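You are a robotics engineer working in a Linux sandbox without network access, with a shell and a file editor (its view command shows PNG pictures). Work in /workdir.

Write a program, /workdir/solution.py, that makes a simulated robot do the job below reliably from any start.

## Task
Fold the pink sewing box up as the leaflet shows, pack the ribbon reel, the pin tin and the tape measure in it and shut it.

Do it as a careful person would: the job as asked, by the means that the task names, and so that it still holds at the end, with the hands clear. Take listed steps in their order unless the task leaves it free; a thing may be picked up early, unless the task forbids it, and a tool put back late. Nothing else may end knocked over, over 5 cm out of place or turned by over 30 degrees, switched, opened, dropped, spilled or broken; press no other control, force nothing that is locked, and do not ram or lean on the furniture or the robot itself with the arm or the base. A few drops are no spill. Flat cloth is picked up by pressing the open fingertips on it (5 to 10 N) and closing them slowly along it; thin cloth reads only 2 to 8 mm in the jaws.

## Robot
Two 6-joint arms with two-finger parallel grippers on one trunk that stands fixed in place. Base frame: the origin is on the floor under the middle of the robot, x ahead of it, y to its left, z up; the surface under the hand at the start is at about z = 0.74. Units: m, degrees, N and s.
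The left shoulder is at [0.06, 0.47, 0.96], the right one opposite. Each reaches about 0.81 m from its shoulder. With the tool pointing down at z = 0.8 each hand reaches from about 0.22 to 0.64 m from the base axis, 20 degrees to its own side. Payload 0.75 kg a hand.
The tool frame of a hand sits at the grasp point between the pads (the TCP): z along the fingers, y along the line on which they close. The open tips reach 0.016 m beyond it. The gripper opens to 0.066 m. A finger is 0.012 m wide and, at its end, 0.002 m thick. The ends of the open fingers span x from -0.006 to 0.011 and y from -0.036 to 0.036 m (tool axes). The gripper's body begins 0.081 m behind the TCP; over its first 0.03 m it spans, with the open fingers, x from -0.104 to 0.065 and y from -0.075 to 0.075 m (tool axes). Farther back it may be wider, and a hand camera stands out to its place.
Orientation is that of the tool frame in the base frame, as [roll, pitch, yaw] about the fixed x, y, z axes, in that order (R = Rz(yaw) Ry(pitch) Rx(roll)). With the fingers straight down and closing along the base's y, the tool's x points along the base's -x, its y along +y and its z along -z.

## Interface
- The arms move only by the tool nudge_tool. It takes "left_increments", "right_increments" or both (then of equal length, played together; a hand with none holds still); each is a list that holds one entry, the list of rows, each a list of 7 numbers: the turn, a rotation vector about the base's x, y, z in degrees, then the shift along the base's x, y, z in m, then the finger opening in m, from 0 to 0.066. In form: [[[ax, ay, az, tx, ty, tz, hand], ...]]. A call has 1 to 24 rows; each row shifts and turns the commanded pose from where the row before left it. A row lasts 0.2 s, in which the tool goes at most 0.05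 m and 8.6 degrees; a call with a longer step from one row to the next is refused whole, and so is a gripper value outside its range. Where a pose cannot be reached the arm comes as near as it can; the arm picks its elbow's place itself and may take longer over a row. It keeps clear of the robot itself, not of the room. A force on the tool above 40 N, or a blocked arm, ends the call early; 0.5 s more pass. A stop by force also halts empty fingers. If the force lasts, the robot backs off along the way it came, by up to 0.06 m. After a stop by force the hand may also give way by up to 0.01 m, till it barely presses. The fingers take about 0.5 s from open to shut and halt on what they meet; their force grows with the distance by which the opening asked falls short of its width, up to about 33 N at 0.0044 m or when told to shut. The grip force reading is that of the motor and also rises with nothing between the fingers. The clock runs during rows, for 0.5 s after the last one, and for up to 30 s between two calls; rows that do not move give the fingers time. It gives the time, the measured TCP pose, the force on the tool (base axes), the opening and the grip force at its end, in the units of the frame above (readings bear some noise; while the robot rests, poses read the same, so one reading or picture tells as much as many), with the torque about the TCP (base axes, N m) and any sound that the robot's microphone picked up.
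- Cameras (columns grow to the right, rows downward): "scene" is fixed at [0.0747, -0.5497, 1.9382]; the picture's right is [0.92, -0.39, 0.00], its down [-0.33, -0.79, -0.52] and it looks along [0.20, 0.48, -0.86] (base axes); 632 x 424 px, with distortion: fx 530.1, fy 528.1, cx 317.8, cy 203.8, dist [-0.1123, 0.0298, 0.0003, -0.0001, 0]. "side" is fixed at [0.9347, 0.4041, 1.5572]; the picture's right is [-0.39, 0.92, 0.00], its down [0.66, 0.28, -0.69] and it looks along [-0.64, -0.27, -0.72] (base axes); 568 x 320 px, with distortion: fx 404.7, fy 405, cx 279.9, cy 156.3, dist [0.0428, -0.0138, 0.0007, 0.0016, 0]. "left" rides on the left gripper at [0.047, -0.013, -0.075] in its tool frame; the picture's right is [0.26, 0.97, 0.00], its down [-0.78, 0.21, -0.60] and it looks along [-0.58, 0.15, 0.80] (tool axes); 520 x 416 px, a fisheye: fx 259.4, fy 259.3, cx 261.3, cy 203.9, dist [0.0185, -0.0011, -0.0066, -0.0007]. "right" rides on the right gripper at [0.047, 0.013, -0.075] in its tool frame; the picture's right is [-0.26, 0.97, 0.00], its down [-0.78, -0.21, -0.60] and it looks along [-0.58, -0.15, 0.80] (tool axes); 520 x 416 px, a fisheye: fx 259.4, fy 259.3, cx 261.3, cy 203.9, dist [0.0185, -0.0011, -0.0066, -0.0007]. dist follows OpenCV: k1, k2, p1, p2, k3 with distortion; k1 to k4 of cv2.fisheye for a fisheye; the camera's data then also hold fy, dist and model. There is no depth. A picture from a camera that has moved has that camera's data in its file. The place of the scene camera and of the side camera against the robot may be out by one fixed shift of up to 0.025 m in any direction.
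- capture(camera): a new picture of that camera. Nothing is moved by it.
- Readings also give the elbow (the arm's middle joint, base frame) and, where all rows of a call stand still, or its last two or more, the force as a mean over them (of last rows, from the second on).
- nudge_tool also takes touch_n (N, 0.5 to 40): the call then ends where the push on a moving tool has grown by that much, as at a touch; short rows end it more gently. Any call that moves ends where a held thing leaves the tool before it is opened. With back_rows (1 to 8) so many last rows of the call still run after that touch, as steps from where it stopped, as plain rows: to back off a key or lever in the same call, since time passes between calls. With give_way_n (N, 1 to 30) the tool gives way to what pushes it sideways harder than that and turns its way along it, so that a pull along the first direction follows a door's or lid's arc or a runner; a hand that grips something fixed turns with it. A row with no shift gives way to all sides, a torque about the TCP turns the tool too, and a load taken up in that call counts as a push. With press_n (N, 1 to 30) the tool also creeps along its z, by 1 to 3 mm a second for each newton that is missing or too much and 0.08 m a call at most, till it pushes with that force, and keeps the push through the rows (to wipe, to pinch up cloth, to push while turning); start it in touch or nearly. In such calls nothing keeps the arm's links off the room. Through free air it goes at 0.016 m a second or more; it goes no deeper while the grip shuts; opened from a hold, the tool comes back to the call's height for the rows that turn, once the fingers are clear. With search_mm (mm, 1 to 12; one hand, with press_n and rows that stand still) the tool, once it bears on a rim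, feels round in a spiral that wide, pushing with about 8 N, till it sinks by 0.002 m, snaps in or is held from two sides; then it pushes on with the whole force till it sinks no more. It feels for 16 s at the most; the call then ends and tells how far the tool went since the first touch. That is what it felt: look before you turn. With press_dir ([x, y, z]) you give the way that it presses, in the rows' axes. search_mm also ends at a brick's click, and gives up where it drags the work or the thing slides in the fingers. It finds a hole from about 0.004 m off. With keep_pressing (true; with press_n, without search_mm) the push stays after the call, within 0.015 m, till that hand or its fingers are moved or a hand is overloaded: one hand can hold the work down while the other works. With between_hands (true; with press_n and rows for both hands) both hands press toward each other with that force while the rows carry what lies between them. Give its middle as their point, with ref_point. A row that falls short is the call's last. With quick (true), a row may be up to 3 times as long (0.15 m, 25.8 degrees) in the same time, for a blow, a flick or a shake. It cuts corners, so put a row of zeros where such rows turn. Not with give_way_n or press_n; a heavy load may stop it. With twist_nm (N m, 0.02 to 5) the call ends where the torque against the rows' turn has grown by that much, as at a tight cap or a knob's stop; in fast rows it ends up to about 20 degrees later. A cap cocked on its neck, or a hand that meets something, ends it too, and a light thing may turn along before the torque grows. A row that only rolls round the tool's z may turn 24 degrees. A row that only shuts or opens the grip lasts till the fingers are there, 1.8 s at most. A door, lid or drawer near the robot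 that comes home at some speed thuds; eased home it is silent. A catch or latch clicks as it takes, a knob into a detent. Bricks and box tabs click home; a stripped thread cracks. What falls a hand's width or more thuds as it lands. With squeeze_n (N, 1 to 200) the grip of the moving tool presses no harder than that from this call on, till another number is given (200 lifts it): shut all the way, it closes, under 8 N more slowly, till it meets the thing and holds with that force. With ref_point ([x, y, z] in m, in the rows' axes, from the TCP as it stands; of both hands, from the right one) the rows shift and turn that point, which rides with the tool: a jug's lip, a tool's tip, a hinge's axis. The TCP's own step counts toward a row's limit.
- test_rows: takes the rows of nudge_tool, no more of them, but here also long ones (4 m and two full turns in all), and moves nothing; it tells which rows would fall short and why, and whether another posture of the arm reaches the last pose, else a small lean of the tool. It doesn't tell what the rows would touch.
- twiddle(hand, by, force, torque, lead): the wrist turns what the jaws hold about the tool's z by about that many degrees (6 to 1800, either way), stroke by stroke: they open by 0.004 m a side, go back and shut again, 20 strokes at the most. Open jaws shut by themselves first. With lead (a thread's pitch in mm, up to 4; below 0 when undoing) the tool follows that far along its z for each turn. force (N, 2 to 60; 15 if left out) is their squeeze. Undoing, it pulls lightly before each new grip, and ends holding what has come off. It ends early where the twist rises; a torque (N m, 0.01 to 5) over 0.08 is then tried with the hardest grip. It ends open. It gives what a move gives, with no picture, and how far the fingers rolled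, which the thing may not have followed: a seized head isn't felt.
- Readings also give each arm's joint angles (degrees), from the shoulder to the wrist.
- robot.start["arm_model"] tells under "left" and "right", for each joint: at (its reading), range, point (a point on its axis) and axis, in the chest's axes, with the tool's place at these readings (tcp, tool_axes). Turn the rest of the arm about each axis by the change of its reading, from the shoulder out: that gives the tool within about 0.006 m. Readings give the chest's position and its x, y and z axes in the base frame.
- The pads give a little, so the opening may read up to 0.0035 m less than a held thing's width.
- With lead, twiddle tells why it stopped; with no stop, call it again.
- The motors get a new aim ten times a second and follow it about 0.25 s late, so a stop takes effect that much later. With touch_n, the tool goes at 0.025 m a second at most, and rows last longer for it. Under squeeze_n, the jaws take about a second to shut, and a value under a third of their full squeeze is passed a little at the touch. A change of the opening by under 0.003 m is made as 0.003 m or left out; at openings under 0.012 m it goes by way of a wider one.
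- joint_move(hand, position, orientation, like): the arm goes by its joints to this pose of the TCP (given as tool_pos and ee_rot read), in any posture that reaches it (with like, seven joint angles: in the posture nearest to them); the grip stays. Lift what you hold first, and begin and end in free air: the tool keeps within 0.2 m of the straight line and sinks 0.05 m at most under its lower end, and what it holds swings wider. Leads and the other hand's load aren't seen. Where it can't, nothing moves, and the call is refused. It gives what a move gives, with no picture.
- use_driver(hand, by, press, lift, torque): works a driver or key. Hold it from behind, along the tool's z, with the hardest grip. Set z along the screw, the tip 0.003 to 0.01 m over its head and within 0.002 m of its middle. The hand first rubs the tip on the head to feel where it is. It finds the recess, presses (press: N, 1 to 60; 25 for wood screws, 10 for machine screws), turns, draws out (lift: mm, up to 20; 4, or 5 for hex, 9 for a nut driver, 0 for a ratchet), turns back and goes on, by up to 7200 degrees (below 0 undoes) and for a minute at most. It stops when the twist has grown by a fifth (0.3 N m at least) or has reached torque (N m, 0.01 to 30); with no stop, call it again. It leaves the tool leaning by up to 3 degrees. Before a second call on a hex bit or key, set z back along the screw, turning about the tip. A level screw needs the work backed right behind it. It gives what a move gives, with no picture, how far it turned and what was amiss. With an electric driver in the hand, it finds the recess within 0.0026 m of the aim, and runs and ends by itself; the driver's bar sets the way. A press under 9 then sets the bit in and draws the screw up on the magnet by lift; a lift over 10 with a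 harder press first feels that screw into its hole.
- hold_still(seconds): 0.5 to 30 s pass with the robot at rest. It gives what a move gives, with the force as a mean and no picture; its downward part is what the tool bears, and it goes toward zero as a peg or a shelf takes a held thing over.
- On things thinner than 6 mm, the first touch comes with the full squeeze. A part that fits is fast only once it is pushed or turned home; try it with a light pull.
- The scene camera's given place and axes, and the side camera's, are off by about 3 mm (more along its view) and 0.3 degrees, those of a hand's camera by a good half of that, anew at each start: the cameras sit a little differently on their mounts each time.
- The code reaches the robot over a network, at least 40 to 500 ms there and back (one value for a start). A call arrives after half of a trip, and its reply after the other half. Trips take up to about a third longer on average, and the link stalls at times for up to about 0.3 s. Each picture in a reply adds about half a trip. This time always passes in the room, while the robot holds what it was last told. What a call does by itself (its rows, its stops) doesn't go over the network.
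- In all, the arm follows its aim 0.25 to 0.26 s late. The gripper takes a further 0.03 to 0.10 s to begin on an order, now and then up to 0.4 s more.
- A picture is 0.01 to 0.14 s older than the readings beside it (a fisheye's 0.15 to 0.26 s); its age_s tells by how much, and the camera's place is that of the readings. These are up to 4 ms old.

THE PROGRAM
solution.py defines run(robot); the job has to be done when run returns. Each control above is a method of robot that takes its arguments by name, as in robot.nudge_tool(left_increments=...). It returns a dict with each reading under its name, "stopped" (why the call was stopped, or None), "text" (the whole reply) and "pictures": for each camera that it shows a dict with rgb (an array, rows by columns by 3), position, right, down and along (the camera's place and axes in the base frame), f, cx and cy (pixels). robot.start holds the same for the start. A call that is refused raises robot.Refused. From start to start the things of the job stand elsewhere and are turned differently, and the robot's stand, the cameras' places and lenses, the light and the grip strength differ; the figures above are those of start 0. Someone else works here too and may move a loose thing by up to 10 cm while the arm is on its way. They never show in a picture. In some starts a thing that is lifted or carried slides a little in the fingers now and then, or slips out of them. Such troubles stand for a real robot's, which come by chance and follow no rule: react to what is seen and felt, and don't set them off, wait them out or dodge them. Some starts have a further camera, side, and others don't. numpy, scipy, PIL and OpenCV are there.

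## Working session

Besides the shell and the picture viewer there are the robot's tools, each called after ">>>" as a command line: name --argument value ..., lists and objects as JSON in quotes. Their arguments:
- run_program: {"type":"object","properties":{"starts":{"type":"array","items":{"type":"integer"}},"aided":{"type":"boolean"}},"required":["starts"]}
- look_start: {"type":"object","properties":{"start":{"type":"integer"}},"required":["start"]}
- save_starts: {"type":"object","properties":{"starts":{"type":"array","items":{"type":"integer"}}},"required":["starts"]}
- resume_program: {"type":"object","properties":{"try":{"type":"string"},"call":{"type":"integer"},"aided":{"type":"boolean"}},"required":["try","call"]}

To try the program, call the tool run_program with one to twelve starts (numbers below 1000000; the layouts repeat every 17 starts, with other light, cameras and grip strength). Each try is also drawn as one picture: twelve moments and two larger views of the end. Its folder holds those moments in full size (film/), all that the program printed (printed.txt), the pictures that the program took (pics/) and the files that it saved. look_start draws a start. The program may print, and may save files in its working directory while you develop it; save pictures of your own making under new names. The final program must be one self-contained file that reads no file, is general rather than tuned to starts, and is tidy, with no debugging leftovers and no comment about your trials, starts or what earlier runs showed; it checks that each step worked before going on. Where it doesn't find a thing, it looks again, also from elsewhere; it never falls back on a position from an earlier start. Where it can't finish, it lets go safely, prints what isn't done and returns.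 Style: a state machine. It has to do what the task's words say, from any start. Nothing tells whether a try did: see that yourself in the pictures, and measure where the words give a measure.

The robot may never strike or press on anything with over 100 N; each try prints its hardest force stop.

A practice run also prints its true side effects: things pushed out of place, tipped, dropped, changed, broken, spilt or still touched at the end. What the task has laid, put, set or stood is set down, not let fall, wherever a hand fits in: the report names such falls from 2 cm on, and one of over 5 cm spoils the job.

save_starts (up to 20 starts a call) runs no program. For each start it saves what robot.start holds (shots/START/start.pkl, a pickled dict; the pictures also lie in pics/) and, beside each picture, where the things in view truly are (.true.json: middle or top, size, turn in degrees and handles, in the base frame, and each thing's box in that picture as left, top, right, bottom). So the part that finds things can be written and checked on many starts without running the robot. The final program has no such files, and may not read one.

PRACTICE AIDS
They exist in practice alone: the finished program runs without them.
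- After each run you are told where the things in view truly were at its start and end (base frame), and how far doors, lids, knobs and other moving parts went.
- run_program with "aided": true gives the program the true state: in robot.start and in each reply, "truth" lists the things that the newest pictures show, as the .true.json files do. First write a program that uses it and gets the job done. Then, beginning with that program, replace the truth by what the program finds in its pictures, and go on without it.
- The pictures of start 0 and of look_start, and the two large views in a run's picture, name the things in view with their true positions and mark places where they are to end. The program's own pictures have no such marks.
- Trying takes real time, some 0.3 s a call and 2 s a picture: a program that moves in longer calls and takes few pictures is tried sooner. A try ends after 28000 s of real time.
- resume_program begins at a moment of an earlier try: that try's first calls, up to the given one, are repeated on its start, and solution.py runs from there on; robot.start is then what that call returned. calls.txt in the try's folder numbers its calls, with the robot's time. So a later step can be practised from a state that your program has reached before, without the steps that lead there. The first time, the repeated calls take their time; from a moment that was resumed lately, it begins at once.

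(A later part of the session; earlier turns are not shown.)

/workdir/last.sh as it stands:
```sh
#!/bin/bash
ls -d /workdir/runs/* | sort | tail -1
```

```bash
cd /workdir; cat $(./last.sh)/out.txt | grep -v choose | sed "s/'llw': 1.4, 'rlw': 1.4, //; s/'//g" | cut -c1-190
```

```text
== call 106 ears 1
hold t=232.3 r p [  4.  -55.6   6.4] err [-0.4  1.1  0.9] [-0.1  0.   0. ] F [ 0.4  1.4 14.6] q [60 58 56 -6 40 18] o 0.0394
ear t=241.2 l p [66.9 69.8 36.8] err [1.8 2.3 0.2] [0.  0.1 0.4] F [-7.9  9.6  2. ] q [ 32  31 100   4  40 -11] o 0.0
    {ls: 80.4, lfe: -0.9, lbe: -0.9, rs: 84.1, rfe: -0.9, rbe: 138.4} [0.393, 0.135, 0.741] 10.0 0
   off {ls: 80.4, lfe: -0.9, lbe: -0.9, rs: 78.1, rfe: -0.9, llw: 1.4, rlw: 1.3, rbe: 81.4} [0.393, 0.135, 0.741] 10.0 0
ear t=258.2 l p [-65.4  69.9  35.7] err [-0.2  2.5 -0.9] [0.3 0.3 0.3] F [-3.1  6.3  2.7] q [ 45  20 121   5  31 -14] o 0.0
    {ls: 84.5, lfe: -0.9, lbe: 144.0, rs: 78.1, rfe: -0.9, llw: 1.4, rlw: 1.3, rbe: 81.4} [0.393, 0.135, 0.741] 10.0 0
   off {ls: 78.2, lfe: -0.9, lbe: 83.5, rs: 78.1, rfe: -0.9, llw: 1.4, rlw: 1.3, rbe: 81.4} [0.393, 0.135, 0.741] 10.0 0
== call 124 ears -1
hold t=277.4 l p [ 6.  54.5  8.5] err [ 1.6 -1.9  3.6] [-0.5 -0.5  0. ] F [ 3.9 -4.5 25.6] q [ 42  28 116 -12  19  28] o 0.0396
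ear t=284.8 r p [ 70.2 -65.9  35.6] err [ 1.2 -1.4 -0.3] [-0.1 -0.1  0. ] F [-13.  -11.4   4.6] q [ 51  55  62  18  21 -68] o 0.0
    {ls: 78.2, lfe: -0.9, lbe: 83.5, rs: 74.0, rfe: 137.6, llw: 1.4, rlw: 1.3, rbe: 81.4} [0.394, 0.134, 0.741] 10.0 0
   off {ls: 78.2, lfe: -0.9, lbe: 83.5, rs: 74.0, rfe: 80.8, llw: 1.4, rlw: 1.3, rbe: 81.4} [0.394, 0.134, 0.741] 10.0 0
ear t=301.4 r p [-61.7 -69.4  38.4] err [ 4.5 -2.8  1.9] [-0.3 -0.4  0.1] F [-10.7 -17.3   1.8] q [62 52 58  2 57  1] o 0.0
    {ls: 91.0, lfe: 145.0, lbe: 83.5, rs: 74.0, rfe: 80.8, llw: 1.4, rlw: 1.3, rbe: 81.4} [0.394, 0.134, 0.741] 10.0 0
   off {ls: 80.2, lfe: 85.0, lbe: 83.5, rs: 74.0, rfe: 80.8, llw: 1.4, rlw: 1.3, rbe: 81.4} [0.394, 0.134, 0.741] 10.0 0
== call 140 front
hold t=319.9 l p [ 3.2 -5.7  8.6] err [-0.1 -1.   3.7] [-0.4 -0.3  0. ] F [ 7.2 -8.4 28.6] q [ 45  34 105   0  24   4] o 0.0396
down [9.2 0. ] dz 1.0 F [-9. -7.  9.]     {ls: 80.2, lfe: 85.0, lbe: 83.5, rs: 74.0, rfe: 80.8, llw: 1.4, rlw: 1.3, rbe: 81.4} [0.394, 0.134, 0.741] 10.0 0
push [0.  0.2] dz 1.0 F [ -9. -24.   9.]     {ls: 80.2, lfe: 85.0, lbe: 83.5, rs: 74.0, rfe: 80.8, llw: 1.4, rlw: 1.3, rbe: 81.4} [0.394, 0.134, 0.741] 10.0 0
15 [-8.8 32.6] dz 1.0 F [  2. -10.  -1.]     {ls: 80.2, lfe: 85.0, fw: 1.8, wt: 19.6, lbe: 83.5, iw: 15.0, rs: 74.0, rfe: 80.8, llw: 1.4, rlw: 1.3, rbe: 81.4} [0.394, 0.134, 0.741] 9.0 0
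36 [-38.1  65.5] dz 1.0 F [-0. -2. -7.]     {ls: 80.2, lfe: 85.0, wt: 7.2, lbe: 83.5, rs: 74.0, rfe: 80.8, llw: 1.4, rlw: 1.3, rbe: 81.4} [0.394, 0.134, 0.741] 9.0 0
off [11.  29.6] dz 1.0 F [11.  9. -6.]     {ls: 80.2, lfe: 85.0, wt: 7.2, lbe: 83.5, rs: 74.0, rfe: 80.8, llw: 1.4, rlw: 1.3, rbe: 81.4} [0.394, 0.134, 0.741] 9.0 0
== call 151 wrap
hold t=342.3 l p [ 4.7 64.4  8.3] err [ 1.4 -0.9  3.4] [-0.  0. -0.] F [-2.3  1.7 23.3] q [ 38  28 118   7  18  -9] o 0.0296
enter [-187.6   14.    35.     0. ] [ -13.3 -189.7   15.5] 0.0 22.8 [-7. -6.  4.]
    {ls: 80.2, lfe: 85.0, wt: 7.2, lbe: 83.5, rs: 74.0, rfe: 80.7, llw: 1.4, rlw: 1.3, rbe: 81.4} [0.394, 0.134, 0.741] 10.0 0
up [-100.    93.4   40.     0. ] [ -13.6 -101.7   94.3] 0.0 23.0 [-7. -6.  3.]
    {ls: 80.2, lfe: 85.0, wt: 7.2, lbe: 83.5, rs: 74.0, rfe: 80.7, llw: 1.4, rlw: 1.3, rbe: 81.4} [0.394, 0.134, 0.741] 9.0 0
over [-53.8  52.2  26.2  50.4] [-13.  -77.6  42.8] 0.0501 0.0 [-10. -10.   3.]
    {ls: 80.2, lfe: 85.0, wt: 7.2, lbe: 83.5, rs: 74.0, rfe: 80.7, llw: 1.4, rlw: 1.3, rbe: 81.4} [0.394, 0.133, 0.741] 9.0 0
down [-76.1  17.4   1.   22.9] [-14.  -86.9  20.1] 0.023 0.1 [1. 1. 3.]
    {ls: 80.2, lfe: 85.0, wt: 7.2, lbe: 83.5, rs: 74.0, rfe: 80.7, llw: 1.4, rlw: 1.3, rbe: 81.4} [0.394, 0.133, 0.741] 9.0 0
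== call 160 pinch
14 [-14.9 -93.9  19. ] 0.014 0.0 [11. 15. -6.]
    {ls: 80.2, lfe: 85.0, wt: 7.2, lbe: 83.5, rs: 74.0, rfe: 80.7, llw: 1.4, rlw: 1.3, rbe: 81.4} [0.394, 0.133, 0.741] 9.0 0
0 [-14.1 -93.   19.6] 0.0 23.3 [-12. -15.   3.]
    {ls: 79.8, lfe: 85.0, wt: 7.2, lbe: 83.5, rs: 74.0, rfe: 80.7, llw: 1.4, rlw: 1.3, rbe: 81.4} [0.394, 0.133, 0.741] 9.0 0
   open {ls: 79.8, lfe: 85.0, wt: 7.2, lbe: 83.5, rs: 74.0, rfe: 80.7, llw: 1.4, rlw: 1.3, rbe: 81.4} [0.394, 0.133, 0.741] 9.0 0
   off {ls: 79.8, lfe: 85.0, wt: 7.2, lbe: 83.5, rs: 74.0, rfe: 80.7, llw: 1.4, rlw: 1.3, rbe: 81.4} [0.394, 0.133, 0.741] 9.0 0
== call 167 end
```

```bash
cd /workdir && for d in runs/003* runs/006* runs/007* runs/019* runs/02[0-6]*; do echo $d $(stat -c '%w' $d | cut -c12-19) $(stat -c '%y' $d/calls.txt | cut -c12-19) $(tail -1 $d/calls.txt); done; ls runs/026*; stat -c '%y' solution.py
```

```text
runs/003_start15 11:49:23 00:00:00 102 153.9 s capture
runs/003_start26 11:49:25 00:00:00 102 179.3 s capture
runs/003_start9 11:49:24 00:00:00 102 137.2 s capture
runs/006_start18 12:28:46 00:00:00 5 8.6 s nudge_tool
runs/006_start33 12:28:47 00:00:00 5 9.5 s nudge_tool
runs/006_start9 12:28:47 00:00:00 5 7.9 s nudge_tool
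runs/007_start33 12:30:15 00:00:00 70 132.2 s nudge_tool
runs/007_start9 12:30:15 00:00:00 70 121.3 s nudge_tool
runs/019_start15 14:03:23 00:00:00 71 134.9 s capture
runs/020_start15 14:11:02 00:00:00 92 115.2 s nudge_tool
runs/021_start15 14:20:09 00:00:00 60 91.1 s nudge_tool
runs/022_start15 14:26:51 00:00:00 136 220.8 s nudge_tool
runs/023_start15 14:40:51 00:00:00 146 236.3 s capture
runs/024_start15 14:52:10 00:00:00 151 254.4 s hold_still
runs/025_start15 15:06:06 00:00:00 106 224.1 s capture
runs/026_start15 15:19:13 00:00:00 167 367.0 s capture
calls.txt
film
film.png
log.pkl
out.txt
pics
printed.txt
solution.py
states.pkl
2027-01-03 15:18:34.993499599 +0000
```

```bash
cd /workdir && for d in runs/003* runs/007* runs/022* runs/025* runs/026*; do echo $d $(stat -c '%w' $d $d/calls.txt $d/film.png $d/film | cut -c12-19) $(stat -c '%z' $d/calls.txt | cut -c12-19); done
```

```text
runs/003_start15 11:49:23 11:53:37 11:53:37 11:53:37 11:53:37
runs/003_start26 11:49:25 11:54:11 11:54:11 11:54:11 11:54:11
runs/003_start9 11:49:24 11:53:12 11:53:12 11:53:12 11:53:12
runs/007_start33 12:30:15 12:34:14 12:34:14 12:34:14 12:34:14
runs/007_start9 12:30:15 12:33:55 12:33:55 12:33:55 12:33:55
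runs/022_start15 14:26:51 14:36:03 14:36:03 14:36:03 14:36:03
runs/025_start15 15:06:06 15:14:56 15:14:56 15:14:56 15:14:56
runs/026_start15 15:19:13 15:33:51 15:33:51 15:33:51 15:33:51
```

```bash
cd /workdir && ls && ls dev && cat mk.sh && cat dev/lib0.py && cat dev/model.py
```

```text
dev
last.sh
mk.sh
pics
runs
sheet.py
shots
solution.py
start0
v
zoom.py
an10.py
an11.py
an12.py
an2.py
an3.py
an4.py
an5.py
an6.py
an7.py
an8.py
an9.py
avg.npz
cal.py
ctl.py
devrig.py
e1.py
e10.py
e11.py
e12.py
e13.py
e14.py
e15.py
e16.py
e2.py
e3.py
e4.py
e5.py
e6.py
e7.py
e8.py
e9.py
flap.py
kin.py
kinlib.py
lib0.py
mock.py
model.py
poses.pkl
steps.py
util.py
vis0.py
#!/bin/bash
# mk.sh eN.py [run call]
cd /workdir/dev
python3 - "$2" "$3" > /tmp/res.py <<'PY'
import sys,pickle,base64,glob
if sys.argv[1]:
    st=pickle.load(open(sorted(glob.glob('/workdir/runs/'+sys.argv[1]+'*'))[-1]+'/states.pkl','rb'))[int(sys.argv[2])]
    print('RESUME=',repr(base64.b64encode(pickle.dumps(st)).decode()))
else: print('RESUME=None')
PY
cat lib0.py kinlib.py vis0.py model.py ctl.py cal.py /tmp/res.py devrig.py steps.py $1 > ../solution.py
cd ..; python3 dev/mock.py ${L:-9} 2>&1 | tail -${T:-6}
import numpy as np, cv2, pickle, time
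from scipy.spatial.transform import Rotation as Rot
np.set_printoptions(precision=4, suppress=True, linewidth=200)
def unit(v):
    v=np.asarray(v,float); return v/np.linalg.norm(v)
def rv(v): return Rot.from_rotvec(v).as_matrix()
def logm(R): return Rot.from_matrix(R).as_rotvec()
def rpy(a): return Rot.from_euler('xyz',a,degrees=True).as_matrix()
def frame(z,y):
    z=unit(z); y=unit(np.asarray(y,float)-z*np.dot(y,z)); return np.stack([np.cross(y,z),y,z],1)
class Rig:
    def __init__(s,robot):
        s.r=robot; s.last=robot.start; s.log=[]
        s.cmd={h:s.read(h) for h in ('left','right')}
        s.grip={h:min(0.066,max(0,s.last[h+'_opening'])) for h in ('left','right')}
        s.truth={}
        s.note(robot.start)
    def note(s,rep):
        for t in rep.get('truth',[]) or []:
            if isinstance(t,dict): s.truth[t['name']]=t
    def read(s,h): return np.array(s.last[h+'_tool_pos']),rpy(s.last[h+'_ee_rot'])
    def rows(s,h,poses,step,turn):
        p,R=s.cmd[h]; out=[]; g=s.grip[h]
        for w in poses:
            p2=p if w[0] is None else np.asarray(w[0],float); R2=R if w[1] is None else w[1]
            if len(w)>2: g=w[2]
            d=p2-p; a=np.degrees(logm(R2@R.T))
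            n=max(1,int(np.ceil(max(np.linalg.norm(d)/step,np.linalg.norm(a)/turn)-1e-6)))
            out+=[[*(a/n),*(d/n),g]]*n; p,R=p2,R2
        return [[float(x) for x in r] for r in out]
    def move(s,left=None,right=None,step=0.03,turn=7,still=0,**kw):
        rows={h:s.rows(h,w,step,turn) for h,w in (('left',left),('right',right)) if w}
        n=max(len(r) for r in rows.values())+still
        for h,r in rows.items(): r+=[[0]*6+[r[-1][6]]]*(n-len(r))
        for i in range(0,n,24):
            rep=s.r.nudge_tool(**{h+'_increments':[r[i:i+24]] for h,r in rows.items()},**kw)
            s.last=rep; s.note(rep)
            for h,r in rows.items():
                p,R=s.cmd[h]
                for q in r[i:i+24]: p=p+q[3:6]; R=rv(np.radians(q[:3]))@R
                s.cmd[h]=(p,R); s.grip[h]=q[6]
            if rep['stopped']:
                print('  STOPPED',rep['stopped']); break
        return rep
    def show(s,tag,hands=('left','right')):
        for h in hands:
            p,R=s.read(h); c,C=s.cmd[h]
            print(f"{tag} t={s.last['time_s']} {h[0]} p",p,'err',np.round((p-c)*1000,1),np.round(np.degrees(logm(R@C.T)),1),'F',s.last[h+'_wrist_force'],'q',s.last[h+'_joint angles'],'o',s.last[h+'_opening'])
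    def snap(s,cam,tag=''):
        rep=s.r.capture(camera=cam); s.note(rep)
        s.log.append(dict(tag=tag,cam=cam,pic=rep['pictures'][cam],last={k:v for k,v in s.last.items() if k not in('pictures','arm_model')},truth=rep.get('truth'),cmd=dict(s.cmd)))
        return rep
    def save(s): pickle.dump(s.log,open('log.pkl','wb'))
    def angles(s,tag=''):
        print(tag,{n[16:]:t['now'] for n,t in s.truth.items() if 'now' in t}, s.truth['pink sewing box']['centre'], s.truth['pink sewing box']['yaw'],s.truth['pink sewing box']['tilt'])
def mirrored(half): return half+[(-u,v) for u,v in half[::-1]]
# name: parent, point on the crease, direction in which the panel leaves it, outline (flat, mm)
PANELS={'base':(None,(0,0),(0,0),mirrored([(91.5,-96.5),(91.5,96.5)])),
 'front':('base',(0,-96.5),(0,-1),mirrored([(93,-145.7),(93,-96.5)])),
 'top':('front',(0,-145.7),(0,-1),mirrored([(89.5,-152.4),(89.5,-145.7)])),
 'inner':('top',(0,-152.4),(0,-1),mirrored([(86.8,-200.5),(89.3,-152.4)])),
 'back':('base',(0,96.5),(0,1),mirrored([(93,96.5),(93,146.2)])),
 'lid':('back',(0,146.2),(0,1),mirrored([(86,146.2),(86,329)])),
 'flap':('lid',(0,329),(0,1),mirrored([(81,329),(70,370.5)]))}
for k in (1,-1):
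    for name,parent,at_,out,poly in (('side','base',(91.5,0),(1,0),[(91.5,-93.2),(141,-93.2),(141,93.2),(91.5,93.2)]),
        ('fear',('side',k),(0,-93.2),(0,-1),[(95,-152.6),(129.5,-152.6),(139.4,-133),(139.4,-93.2),(95,-93.2)]),
        ('bear',('side',k),(0,93.2),(0,1),[(94,93.2),(139,93.2),(139,130),(129,150),(94,150)]),
        ('wing','lid',(86,0),(1,0),[(86,150),(90,151),(104,160),(113,170),(121,183),(126.5,197),(126.5,307),(86,323.5)])):
        PANELS[name,k]=(parent,(k*at_[0],at_[1]),(k*out[0],out[1]),[(k*u,v) for u,v in poly[::k]])
def fold(name,ang):
    """rotation and shift (mm) that take a panel from the flat blank to its place"""
    parent,p,out,_=PANELS[name]
    if parent is None: return np.eye(3),np.zeros(3)
    R0,t0=fold(parent,ang); R=rv(np.radians(ang.get(name,0))*np.cross([*out,0],[0,0,1])); p=np.array([*p,1.5])
    return R0@R,R0@(p-R@p)+t0
def spot(name,ang,u,v,z=1.5): R,t=fold(name,ang); return R@[u,v,z]+t
def filled(poly,st=7):
    P=np.array(poly,np.float32); lo,hi=P.min(0),P.max(0); G=np.stack(np.meshgrid(*[np.linspace(a,b,int((b-a)/st)+2) for a,b in zip(lo,hi)]),-1).reshape(-1,2)
    G=G[[cv2.pointPolygonTest(P,(float(a),float(b)),True)>-1 for a,b in G]]; return np.c_[G,np.full(len(G),1.5)]
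FILLED={n:filled(p[3]) for n,p in PANELS.items()}
def box_cloud(g,skip=()):
    P=np.vstack([FILLED[n]@R.T+t for n in PANELS if n not in skip for R,t in [fold(n,g.ang)]]); return g.c+P[P[:,2]>9]@g.B.T/1000
```

```bash
cd /workdir && cat dev/ctl.py
```

```text
def friction(h,q):
    """half-width of each joint's dead band and its sag under gravity (rad)"""
    P,R,A,O=chain(h,q); S,E,W=O[0],O[2],O[3]; parts=[((S+E)/2,0.8,1),((E+W)/2,1.2,2),(W+0.08*R[:,2],1.0,5)]
    G=np.array([sum(m*np.cross(c-O[j],[0,0,-9.81])@A[j] for c,m,k in parts if k>=j) for j in range(6)])
    return np.radians([0.12,0.45+0.078*abs(G[1]),0.42,0.16,0.24,0.18]),np.radians([0,-0.148,-0.08,-0.3,-0.25,0])*G
STIFF=np.array([94.,265.,227.,60.,60.,40.])
TIP=np.array([0,0,0.016])
_out=open('out.txt','w')
def P_(*a,**k):
    print(*a,file=_out,**k); _out.flush()
class Arm:
    def __init__(s,h,rep):
        s.h=h; s.off=np.zeros(6); s.q=qread(rep,h); s.cmd=fk(h,s.q); s.qc=s.q.copy(); s.s=np.zeros(6); s.bp=np.zeros(3); s.bR=np.eye(3)
        s.qt=s.q.copy(); s.F=np.zeros(3); s.grip=float(np.clip(rep[h+'_opening'],0,0.066))
    def pose(s,q=None):
        p,R=fk(s.h,(s.q if q is None else q)+s.off); return p+R@TIP,R
    def goal(s): return s.pose(s.qt)
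    def resync(s): s.cmd=fk(s.h,s.q); s.qc=s.q.copy(); s.qt=s.q.copy(); s.s=np.zeros(6); s.bp=np.zeros(3); s.bR=np.eye(3); s.F=np.zeros(3)
    def solve(s,p,R,near=None):
        q=ik(s.h,p-R@TIP,R)
        if q is None: raise RuntimeError(f'{s.h} out of reach {p}')
        return q-s.off
    def plan(s,ways,step,turn):
        p,R=s.goal(); F=s.F; qt=s.qt; st=s.s.copy(); qm=s.q.copy() if not F.any() else s.qt.copy(); cp,cR=s.cmd; g=s.grip; out=[]
        for w in ways:
            p2=w.get('p',p); R2=w.get('R',R); F2=np.asarray(w.get('F',F),float); g0=g; g=w.get('g',g); a=logm(R2@R.T); q0=qt; q2=s.solve(p2,R2)
            n=max(1,w.get('n',1),int(np.ceil(max(np.linalg.norm(p2-p)/w.get('step',step),np.degrees(max(np.linalg.norm(a),0.6*np.abs(q2-q0).max()))/turn)-1e-6)))
            for k in range(1,n+1):
                t=k/n; qt=q0+t*(q2-q0) if w.get('joints') else s.solve(p+t*(p2-p),rv(t*a)@R); Fk=F+t*(F2-F)
                d=qt-qm; dead=np.radians(0.04); mv=np.abs(d)>dead; st=np.where(mv,np.sign(d),st); qm=np.where(mv,qt,qm)
                play,sag=friction(s.h,qt); qc=qt+play*st+sag+jac(s.h,qt)[:3].T@Fk/STIFF; np_,nR=fk(s.h,qc); np_=np_+s.bp; nR=nR@s.bR
                dp=np_-cp; da=np.degrees(logm(nR@cR.T)); m=int(np.ceil(max(np.linalg.norm(dp)/0.049,np.linalg.norm(da)/8.5,1e-9)))
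                for i in range(m): out.append(([float(x) for x in (*(da/m),*(dp/m),g0+(g-g0)*t)],qt,st,Fk,qc,(np_,nR)))
                cp,cR=np_,nR
            p,R,F=p2,R2,F2
        return out
class Rig:
    def __init__(s,robot):
        s.r=robot; s.last=robot.start; s.log=[]; s.truth={}; s.worst=[]; s.ang={}; s.note(robot.start)
        s.arm={h:Arm(h,s.last) for h in ('left','right')}
    def note(s,rep):
        for t in rep.get('truth',[]) or []: s.truth[t['name']]=t
    def move(s,left=None,right=None,step=0.025,turn=6,still=0,**kw):
        pl={h:s.arm[h].plan(w,step,turn) for h,w in (('left',left),('right',right)) if w}
        n=max(len(r) for r in pl.values())+still
        for r in pl.values(): r+=[([0.]*6+[r[-1][0][6]],*r[-1][1:])]*(n-len(r))
        for i in range(0,n,24):
            if s.mock: s.r.r.plan={h:[x[1] for x in r[i:i+24]] for h,r in pl.items()}
            rep=s.r.nudge_tool(**{h+'_increments':[[x[0] for x in r[i:i+24]]] for h,r in pl.items()},**kw)
            s.last=rep; s.note(rep)
            for h,r in pl.items():
                a=s.arm[h]; row,a.qt,a.s,a.F,a.qc,a.cmd=r[i:i+24][-1]; a.grip=row[6]
            for h,a in s.arm.items(): a.q=qread(rep,h)
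            tail=rep['text'].split('chest axes')[1].split('\n',1)[1:]
            tail=[t for t in (tail[0].split('\n') if tail else []) if not t.startswith('stops so far')]
            if tail: P_('   TEXT',tail)
            if rep['stopped']:
                for h in pl: s.arm[h].resync()
                break
        return rep
    def learn(s,h):
        a=s.arm[h]; play,sag=friction(h,a.q); p,R=fk(h,a.q+play*a.s+sag); a.bp=a.cmd[0]-p; a.bR=R.T@a.cmd[1]
    def go(s,left=None,right=None,**kw):
        s.move(left,right,still=1,**kw)
        if s.mock: return
        hs=[h for h,w in (('left',left),('right',right)) if w]
        for it in range(2):
            bad=[]
            for h in hs:
                s.learn(h); a=s.arm[h]
                if np.linalg.norm(a.pose()[0]-a.goal()[0])>0.0012: bad.append(h)
            if not bad: break
            s.move(**{h:[{}] for h in bad},still=1)
    def show(s,tag,hands=('left','right')):
        for h in hands:
            a=s.arm[h]; p,R=a.pose(); c,C=a.goal(); B=s.B
            P_(f"{tag} t={s.last['time_s']} {h[0]} p",np.round(B.T@(p-s.c)*1000,1),'err',np.round(B.T@(p-c)*1000,1),np.round(np.degrees(logm(R@C.T)),1),'F',np.round(B.T@s.last[h+'_wrist_force'],1),'q',np.degrees(a.q).round().astype(int),'o',s.last[h+'_opening'])
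    def snap(s,cam,tag=''):
        rep=s.r.capture(camera=cam); s.note(rep)
        s.log.append(dict(tag=tag,cam=cam,pic=rep['pictures'][cam],last={k:v for k,v in s.last.items() if k not in('pictures','arm_model')},truth=rep.get('truth'),off={h:a.off for h,a in s.arm.items()}))
        return rep
    def save(s): pickle.dump(s.log,open('log.pkl','wb'))
    def angles(s,tag=''):
        b=s.truth['pink sewing box']
        P_('  ',tag,{''.join(w[0] for w in n[16:].split())+('d' if n.endswith('lid') else ''):round(t['now'],1) for n,t in s.truth.items() if 'now' in t and abs(t['now'])>0.5},b['centre'],b['yaw'],b['tilt'])
    def boxframe(s): s.c,s.B=box_pose(s.truth['pink sewing box'])
    def W(s,u,v,z): return s.c+s.B@np.array([u,v,z])/1000
    def O(s,tilt,az,roll):
        """fingers lean `tilt` from straight down with the wrist toward azimuth az; roll 0: closing along v, fisheye on the -u side"""
        az=np.radians(az)
        return s.B@rv(np.radians(tilt)*np.array([-np.sin(az),np.cos(az),0]))@Rz(np.radians(roll))@np.diag([-1.,1,-1])
OFF9={'left':np.radians([-0.07,-0.34,0.16,0.93,-0.6,1.8]),'right':np.radians([0.27,-0.58,0.86,-1.54,-0.9,2.34])}

def at(p,R,y=0,x=0): return dict(p=p-R@np.array([x,y,0])/1000,R=R)

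from scipy.spatial import cKDTree
def block(x,y,z,st=14):
    G=np.stack(np.meshgrid(*[np.linspace(*r,max(2,int((r[1]-r[0])/st)+1)) for r in (x,y,z)]),-1).reshape(-1,3)
    return G[sum((G[:,i]==r[0])|(G[:,i]==r[1]) for i,r in enumerate((x,y,z)))>1]
BODY=np.vstack([block((-35,30),(-76,76),(88,125)),block((-112,-35),(-24,24),(112,160)),block((30,65),(-25,25),(85,125)),block((-32,32),(-32,32),(125,250))])
FING=np.array([(x*(6+21*min(z,57)/57),y*(2+24*min(z,57)/57),z) for z in range(0,90,12) for x in (-1,0,1) for y in (0,1)])
def cloud(p,R,gap):
    F=FING+[0,gap*500,0]; return p+(np.vstack([BODY,F,F*[1,-1,1]])*[1,1,-1]/1000)@R.T
def margins(h,p,R,gap,tree=None,off=np.zeros(6),box=None):
    q=ik(h,p-R@TIP,R)
    if q is None: return {'reach':-99}
    q=np.degrees(q-off); C=cloud(p,R,gap)
    m=dict(reach=(0.572-np.linalg.norm(p-0.216*R[:,2]-shoulder(h)))*1000,q1=(65-q[1])*4,sing=(q[4]-12)*2,q4=(122-q[4])*2,roll=170-max(abs(q[3]),abs(q[5])),
        table=(C[:len(BODY),2].min()-TABLE)*1000-4,platform=np.maximum(C[:,0]-0.175,C[:,2]-0.833).min()*1000)
    if tree is not None: m['hand']=tree.query(C,distance_upper_bound=0.06)[0].min()*1000-14
    if box is not None: m['box']=box.query(C,distance_upper_bound=0.06)[0].min()*1000-4
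    return m
def choose(g,h,options,poses,avoid=None,cap=10,tag='',skip=()):
    """option = (cost,*args); the one whose poses keep the best margins wins"""
    tree=None if avoid is None else cKDTree(np.vstack([cloud(*k) for k in avoid])); best=(-1e9,)
    box=box_cloud(g,skip); box=cKDTree(box) if len(box) else None
    for o in sorted(options,key=lambda o:o[0]):
        if cap-o[0]<=best[0]: break
        m=(cap,'ok')
        for k in poses(*o[1:]):
            m=min(m,min((v,n) for n,v in margins(h,*k,tree,g.arm[h].off,box).items()))
            if m[0]-o[0]<=best[0]: break
        if m[0]-o[0]>best[0]: best=(m[0]-o[0],m,o[1:])
    P_('  choose',tag,h,np.round(best[2],1),round(best[1][0]),best[1][1]); g.worst.append((round(best[1][0]),best[1][1],tag))
    return best[2]
```

```bash
cd /workdir && cat dev/steps.py
```

```text
rad=np.radians
def lean(g,h,p,tmin=0,az=None,r=0.55):
    """fisheye-down attitude with the least lean (>= tmin) that keeps p in reach"""
    d=g.B.T@(shoulder(h)-p); az=np.degrees(np.arctan2(d[1],d[0])) if az is None else az
    for t in range(tmin,49):
        R=g.O(t,az,az-180)
        if np.linalg.norm(p-0.216*R[:,2]-shoulder(h))<r: break
    return R
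def up(g,h,z=0.90):
    p,R=g.arm[h].goal(); return dict(p=np.array([p[0],p[1],max(z,p[2])]),F=np.zeros(3))
def tipuv(g,h,y=0,x=0): p,R=g.arm[h].pose(); return g.B.T@(p+R@np.array([x,y,0])/1000-g.c)*1000
def check(g,t=''):
    c,B=box_pose(g.truth['pink sewing box']); P_('   est',t,(g.c[:2]*1000).round(1),round(np.degrees(np.arctan2(g.B[1,0],g.B[0,0])),1)); g.angles()
def calibrate(g):
    cal=g.cal=Calib(g); sc,x,y,yaw=locate_blank([g.r.start['pictures']['scene']]); cal.moved(x,y,yaw)
    for h in g.arm: cal.look(h,'start')
    g.mark('cal')
    for (lp,lt,la,lr),(rp,rt,ra,rr) in [(((0.36,0.30,0.98),5,120,-70),((0.36,-0.10,0.96),20,-120,60)),(((0.36,0.24,0.90),35,110,-70),((0.36,-0.06,0.88),35,-115,10)),(((0.36,0.18,0.92),25,150,20),((0.36,-0.16,0.90),35,-100,110)),(((0.38,0.28,0.92),20,90,80),((0.33,-0.20,1.0),10,-130,40))]:
        def pose(p,t,az,roll): return dict(p=np.array(p)+[np.clip(g.c[0],0.38,0.44)-0.40,0,0],R=g.B.T@g.O(t,az,roll))
        g.move(left=[pose(lp,lt,la,lr)],right=[pose(rp,rt,ra,rr)],step=0.04,turn=8,still=2)
        for h in g.arm: cal.look(h,'cal')
    for h in g.arm: P_(h,np.degrees(cal.x[h][:6]).round(2),(cal.x[h][6:9]*1000).round(1),np.degrees(cal.x[h][9:]).round(2))
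    P_('res',cal.res[27:].std().round(2)) if not g.mock else 0
    check(g)
def survey(g,keep=None):
    g.move(left=[up(g,'left',HIGH),dict(p=np.array([g.c[0]-0.02,g.c[1]+0.17,0.95]),R=g.B.T@g.O(10,110,-80),g=0.066,joints=True)],step=0.04,turn=8,still=2)
    g.cal.look('left','survey',keep); check(g)
def drag(g,goal,N=10):
    for it in range(3):
        cur=g.cal.boxes[-1].copy(); d=np.array(goal)-cur
        if np.hypot(*d[:2])<0.008 and abs(d[2])<rad(2.5): return
        def world(b,t): return np.array([*(cur[:2]+t*d[:2]),TABLE])+Rz(cur[2]+t*d[2])@np.array([*b,0])/1000
        cands=[b for b in ((0,0),(0,-60),(30,200),(30,290)) if min(world(b,t)[0] for t in (0,1))>0.27]
        b=max(cands,key=lambda b:np.linalg.norm(world(b,1)-world(b,0))-0.004*np.any(b))
        p0,p1=world(b,0),world(b,1); far=max((p0,p1),key=lambda p:np.linalg.norm(p-shoulder('left'))); R=lean(g,'left',far,0,r=0.53); Z=np.array([0,0,0.001]); e=unit(p1-p0)
        g.mark(f'drag {b}')
        arrive(g,'left',dict(p=p0+16*Z,R=R),0.066)
        g.move(left=[dict(p=p0+3*Z,step=0.005),dict(F=[0,0,-N],n=2)],still=1); q0,R0=g.arm['left'].pose()
        g.move(left=[dict(p=world(b,t)+3*Z,R=Rz(t*d[2])@R,F=0.5*N*e-[0,0,N],step=0.01) for t in (0.25,0.5,0.75,1)],turn=2,still=1); g.show('dragged',['left'])
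        g.move(left=[dict(F=[0,0,-N/2]),dict(p=p1+30*Z,F=[0,0,0])]); 
        g.cal.moved(*goal); survey(g)
Z=np.array([0,0,1.]); OTHER={'left':'right','right':'left'}; HIGH=0.87
def dirn(az): return np.array([np.cos(rad(az)),np.sin(rad(az)),0])
def key(w,gap): return w['p'],w['R'],gap
def above(w,z=HIGH,**k): return dict(p=np.array([*w['p'][:2],max(z,w['p'][2])]),R=w['R'],**k)
def parked(g,h):
    s=SIDE[h]; return dict(p=np.array([0.36,g.c[1]+0.03-0.27*s,0.95]),R=g.B.T@g.O(8,-110*s,70*s),joints=True)
def park(g,*hands):
    g.move(**{h:[up(g,h,HIGH),parked(g,h)] for h in hands},step=0.045,turn=8)
def arrive(g,h,w,gap,z=HIGH):
    g.go(**{h:[up(g,h,z),above(w,z,g=gap,joints=True),w]},step=0.04,turn=8)
def release(g,h):
    p,R=g.arm[h].goal(); g.move(**{h:[dict(F=[0,0,0],n=2),dict(p=p+0.02*Z,step=0.008),above(dict(p=p,R=R))]})
def hold(g,h,spots,gap,avoid=None,N=20):
    def pose(u,v,t,az): return at(g.W(u,v,3),g.O(t,az,az-180),0,6*(t>0))
    d=g.B.T@(shoulder(h)-g.c); az0=np.degrees(np.arctan2(d[1],d[0]))
    w=pose(*choose(g,h,[(2*i+abs(t-20)*0.08+abs(a)*0.04,u,v,t,az0+a) for i,(u,v) in enumerate(spots) for t in range(0,50,6) for a in range(-60,61,15)],lambda *o:[key(pose(*o),gap)],avoid,tag='hold'))
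    arrive(g,h,dict(w,p=w['p']+0.014*Z),gap); g.move(**{h:[dict(w,step=0.005),dict(F=[0,0,-N],n=2)]},still=1); g.show('hold',[h])
class Edge:
    """one fingertip at an edge of the card that faces azimuth az; s is measured outward from the edge"""
    def __init__(e,g,h,spots,az,out,track,tag='edge',skip=()):
        e.g,e.h=g,h; e.D=g.B@dirn(az); e.dz=0; e.ds=0; e.axis=np.cross(Z,e.D); e.az=az
        def poses(*o): e.setup(*o); return [key(e.at(*sz),0.066) for sz in track]
        opts=[(i+abs(o-out)*0.4+(12-min(o,12))*0.5+abs(t-20)*0.06,u,v,o,t,side) for i,(u,v) in enumerate(spots) for o in (out+8,out,out-4,out-8,out-12) if o>2 for t in range(0,50,4) for side in (1,-1)]
        e.keys=poses(*choose(g,h,opts,poses,tag=tag,skip=skip))
    def setup(e,u,v,out,t,side):
        e.u,e.v=u,v; e.P=e.g.W(u,v,0); e.out,e.t=out,t; e.azs=e.az+90*side; e.y=33*np.sign(e.att(out)[:,1]@e.D); e.x=6*(t>0)
    def att(e,out): return rv(rad(out)*e.axis)@e.g.O(e.t,e.azs,e.azs-180)
    def at(e,s,z,out=None,**k): return dict(at(e.P+((s+e.ds)*e.D+(z+e.dz)*Z)/1000,e.att(e.out if out is None else out),e.y,e.x),**k)
    def arc(e,L,th,r,N,T=0,**k):
        a=rad(th); return e.at(r*np.cos(a)+1.5*np.sin(a)-L,1.5+r*np.sin(a)-1.5*np.cos(a),F=-N*e.D+T*(np.cos(a)*Z-np.sin(a)*e.D),**k)
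    def now(e):
        p,R=e.g.arm[e.h].pose(); d=(p+R@np.array([e.x,e.y,0])/1000-e.P)*1000; return np.array([d@e.D-e.ds,d[2]-e.dz])
    def move(e,ways,brace=None,**k):
        o=OTHER[e.h]; more={} if brace is None else {o:[dict(F=brace*e.D+e.g.arm[o].F[2]*Z,n=3)]}
        return e.g.move(**{e.h:ways},**more,still=1,**k)
    def land(e,s=10):
        arrive(e.g,e.h,e.at(s,14),0.066); e.g.move(**{e.h:[e.at(s,-3,step=0.004)]},still=2); e.dz=e.now()[1]; e.say('down')
    def say(e,t): P_(t,e.now().round(1),'dz',round(e.dz,1),'F',np.round(e.g.B.T@e.g.last[e.h+'_wrist_force']),end=' '); e.g.angles()
def precrease(g,sg,N=8,top=28):
    """one hand lifts the edge on side sg; the other holds the opposite flap"""
    h='left' if sg>0 else 'right'; L=232.5; g.mark(f'precrease {sg}'); park(g,h)
    e=Edge(g,h,[(sg*141,sg*v) for v in (20,40,60)],90-90*sg,16,[(10,0),(-28,110)]); hold(g,OTHER[h],[(-sg*110,e.v)],0.008,e.keys); e.land()
    e.move([e.at(10,0,F=-2*Z),e.at(0,0,step=0.003),e.at(0,0,F=-N*e.D-Z,n=3)],brace=0.6*N); e.say('push'); e.ds=e.now()[0]
    e.move([e.arc(L,th,L,N,step=0.005) for th in (3,7,12)]); e.say(12)
    e.move([e.arc(L,th,L,N,step=0.008) for th in (16,20,24,top)]+[dict(n=8)]); e.say(top)
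    e.move([e.arc(L,th,L,N/2,step=0.015) for th in (22,15,8)]+[e.at(10,28,F=[0,0,0]),e.at(10,110)],brace=0); e.say('off')
    release(g,OTHER[h]); g.angles()
def side(g,sg,N=7,secs=7):
    h='left' if sg>0 else 'right'; L=49.5; g.mark(f'side {sg}'); park(g,h)
    e=Edge(g,h,[(sg*141,sg*v) for v in (20,40,60)],90-90*sg,16,[(10,0),(-45,38),(-78,23),(-23,120)]); hold(g,OTHER[h],[(-sg*u,-sg*v) for u,v in ((0,50),(25,50),(25,65),(45,65))],0.04,e.keys); e.land()
    e.move([e.at(10,0,F=-2*Z),e.at(-5,0,step=0.003,F=-3*e.D-Z)],brace=0.5*N); e.say('in')
    e.move([e.arc(L,th,r,n,t,step=0.005) for th,r,n,t in ((15,42,N,2),(30,40,N,4),(45,38,5,4))]); e.say(45)
    e.move([e.arc(L,th,r,n,4,step=0.007) for th,r,n in ((60,37,3),(75,36,1),(90,36,0),(110,36,0),(125,36,0))]); e.say(125)
    e.move([e.arc(L,th,36,0,5,step=0.006) for th in (135,142)]); e.say(142); g.r.hold_still(seconds=secs); g.snap(h,'held'); g.angles('held')
    e.move([e.arc(L,th,38,0,step=0.012) for th in (125,100,75,60)]+[e.at(-23,70),e.at(-23,120)],brace=0); e.say('off')
    release(g,OTHER[h]); g.ang['side',sg]=80
def finger(R,gap=0,which=(1,-1),step=2):
    P=np.array([(x*(6+21*min(z,57)/57),k*(gap*500+y*(2+24*min(z,57)/57)),-z) for z in range(0,60,step) for x in (-1,1) for y in (0,1) for k in which]); return P@R.T
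def ear_pose(g,name,R,th,r=40,z=30):
    """closed fingertips against the outer face of an ear that stands at th"""
    sg=name[1]; sv=1 if name[0]=='bear' else -1; A,t=fold(name,{**g.ang,('side',sg):g.ang['side',sg]+3*(th<90),name:th}); A=g.B@A
    p=g.W(*t)+A@[sg*(91.5+z),sv*(93.2+r),0]/1000; F=finger(R)@A; F=F[(sg*F[:,0]<47-z)&(sv*F[:,1]<57-r)]
    return dict(p=p-A[:,2]*F[:,2].max()/1000,R=R)
def ears(g,sv,top=142,secs=6):
    h='left' if sv>0 else 'right'; g.mark(f'ears {sv}'); park(g,h); names=[('bear' if sv>0 else 'fear',k) for k in (1,-1)]; att={}; keys=[]
    d=g.B.T@(shoulder(h)-g.c); az0=np.degrees(np.arctan2(d[1],d[0]))
    for n in names:
        def poses(t,a,roll): R=g.O(t,az0+a,az0+a-180+roll); return [key(ear_pose(g,n,R,th),0) for th in (-18,60,top)]
        o=choose(g,h,[(abs(t-12)*0.1+abs(a)*0.02+abs(roll)*0.01,t,a,roll) for t in range(0,46,5) for a in range(-60,61,15) for roll in (0,45,-45)],poses,tag='ear',skip=(n,('side',n[1])))
        k=poses(*o); att[n]=k[0][1]; keys+=k
    hold(g,OTHER[h],[(u,-sv*v) for u,v in ((0,45),(0,60),(20,45),(-20,45),(0,30),(20,25))],0.04,keys,N=14)
    for n in names:
        def f(th,**k): return dict(ear_pose(g,n,att[n],th),**k)
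        arrive(g,h,f(-18),0,z=0.84); g.move(**{h:[f(th,step=0.012) for th in np.linspace(0,top,11)]},still=1); g.show('ear',[h]); g.angles(); g.r.hold_still(seconds=secs)
        w=f(62); g.move(**{h:[f(th,step=0.025) for th in np.linspace(top,62,5)]+[above(w,0.84)]},still=1); g.angles('off'); g.ang[n]=80
    release(g,OTHER[h])
def front(g,N=10):
    g.mark('front'); h='right'; L=104
    park(g,h); e=Edge(g,h,[(0,-200.5),(-15,-200.5)],-90,20,[(10,0),(-20,60)]); hold(g,'left',[(0,0),(0,20)],0.04,e.keys); e.land()
    e.move([e.at(10,0,F=-2*Z),e.at(0,0,step=0.003),e.at(0,0,F=-N*e.D-Z,n=3)],brace=0.6*N); e.say('push'); e.ds=e.now()[0]
    e.move([e.arc(L,th,L,N,step=0.004) for th in (5,10,15)]); e.say(15)
    e.move([e.arc(L,th,L,N*0.8,step=0.006) for th in (22,30,36)]+[dict(n=5)]); e.say(36)
    e.move([e.arc(L,th,L,N/3,step=0.015) for th in (28,20)]+[e.at(12,30,F=[0,0,0])],brace=0); e.say('off'); e.ds=0
    release(g,'left'); g.dz={'right':e.dz}; g.ang['front']=14
def wrap(g):
    g.mark('wrap'); dz=g.dz['right']; h='right'; D=-g.B[:,1]; axis=np.cross(Z,D)
    def pose(t,u,v,z,out,gap,**k):
        """the inner fingertip at (v,z), fingers leaning outward by out"""
        R=rv(rad(out)*axis)@g.O(t,180,0); return dict(at(g.W(u,v,z+dz),R,-(gap/2)*np.sign(R[:,1]@D),6),g=gap/1000,**k)
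    def on(fw,top,inn,r=36,off=2):
        p=spot('inner',dict(front=fw,top=top,inner=inn),0,-152.4-r,-off); return p[1],p[2]
    def pinch(inn,r,zA,vA=-99):
        v,z=on(90,90,inn,r,0); return v,z,np.degrees(np.arctan2(z-zA,v-vA)),np.hypot(z-zA,v-vA)
    stages={'enter':[(-212,14,35,0),(*on(10,0,0),35,0)],'up':[(*on(a,0,0),40,0) for a in (25,40,55,70,90)],
        'over':[(*on(90,30,0),40,5),(*on(90,55,5),38,25),pinch(0,36,30)],'down':[pinch(20,36,30),pinch(40,36,27),pinch(55,36,21),pinch(70,36,17)]}
    poses=lambda t,u:[(w['p'],w['R'],w['g']) for k in stages.values() for w in (pose(t,u,*k[0]),pose(t,u,*k[-1]))]
    t,u=choose(g,h,[(abs(t-15)*0.1+abs(u)*0.05,t,u) for t in range(0,46,5) for u in (0,-20)],poses,tag='wrap',skip=(('fear',1),('fear',-1),'front','top','inner'))
    hold(g,'left',[(0,55),(0,70),(20,70),(0,82)],0.03,poses(t,u),N=16); g.move(right=[pose(t,u,-215,30,35,0)])
    for name,k in stages.items():
        g.move(right=[pose(t,u,*x,step=0.007) for x in k],still=2,turn=4); P_(name,np.round(k[-1],1),tipuv(g,h).round(1),g.last['right_opening'],g.last['right_grip_force'],np.round(g.B.T@g.last['right_wrist_force'])); g.angles()
        if name in('over','down'): g.snap('left',name)
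    g.mark('pinch')
    for gap in (14,0):
        g.move(right=[dict(pose(t,u,-93.2+gap/2,17,0,gap),n=3)],still=4); P_(gap,tipuv(g,h).round(1),g.last['right_opening'],g.last['right_grip_force'],np.round(g.B.T@g.last['right_wrist_force'])); g.angles()
    g.snap('left','pinch')
    g.move(right=[dict(g=0.04,n=3)],still=3); g.angles('open'); g.move(right=[up(g,h,HIGH)],still=1); g.angles('off'); g.snap('left','off'); g.snap('right','off')
```

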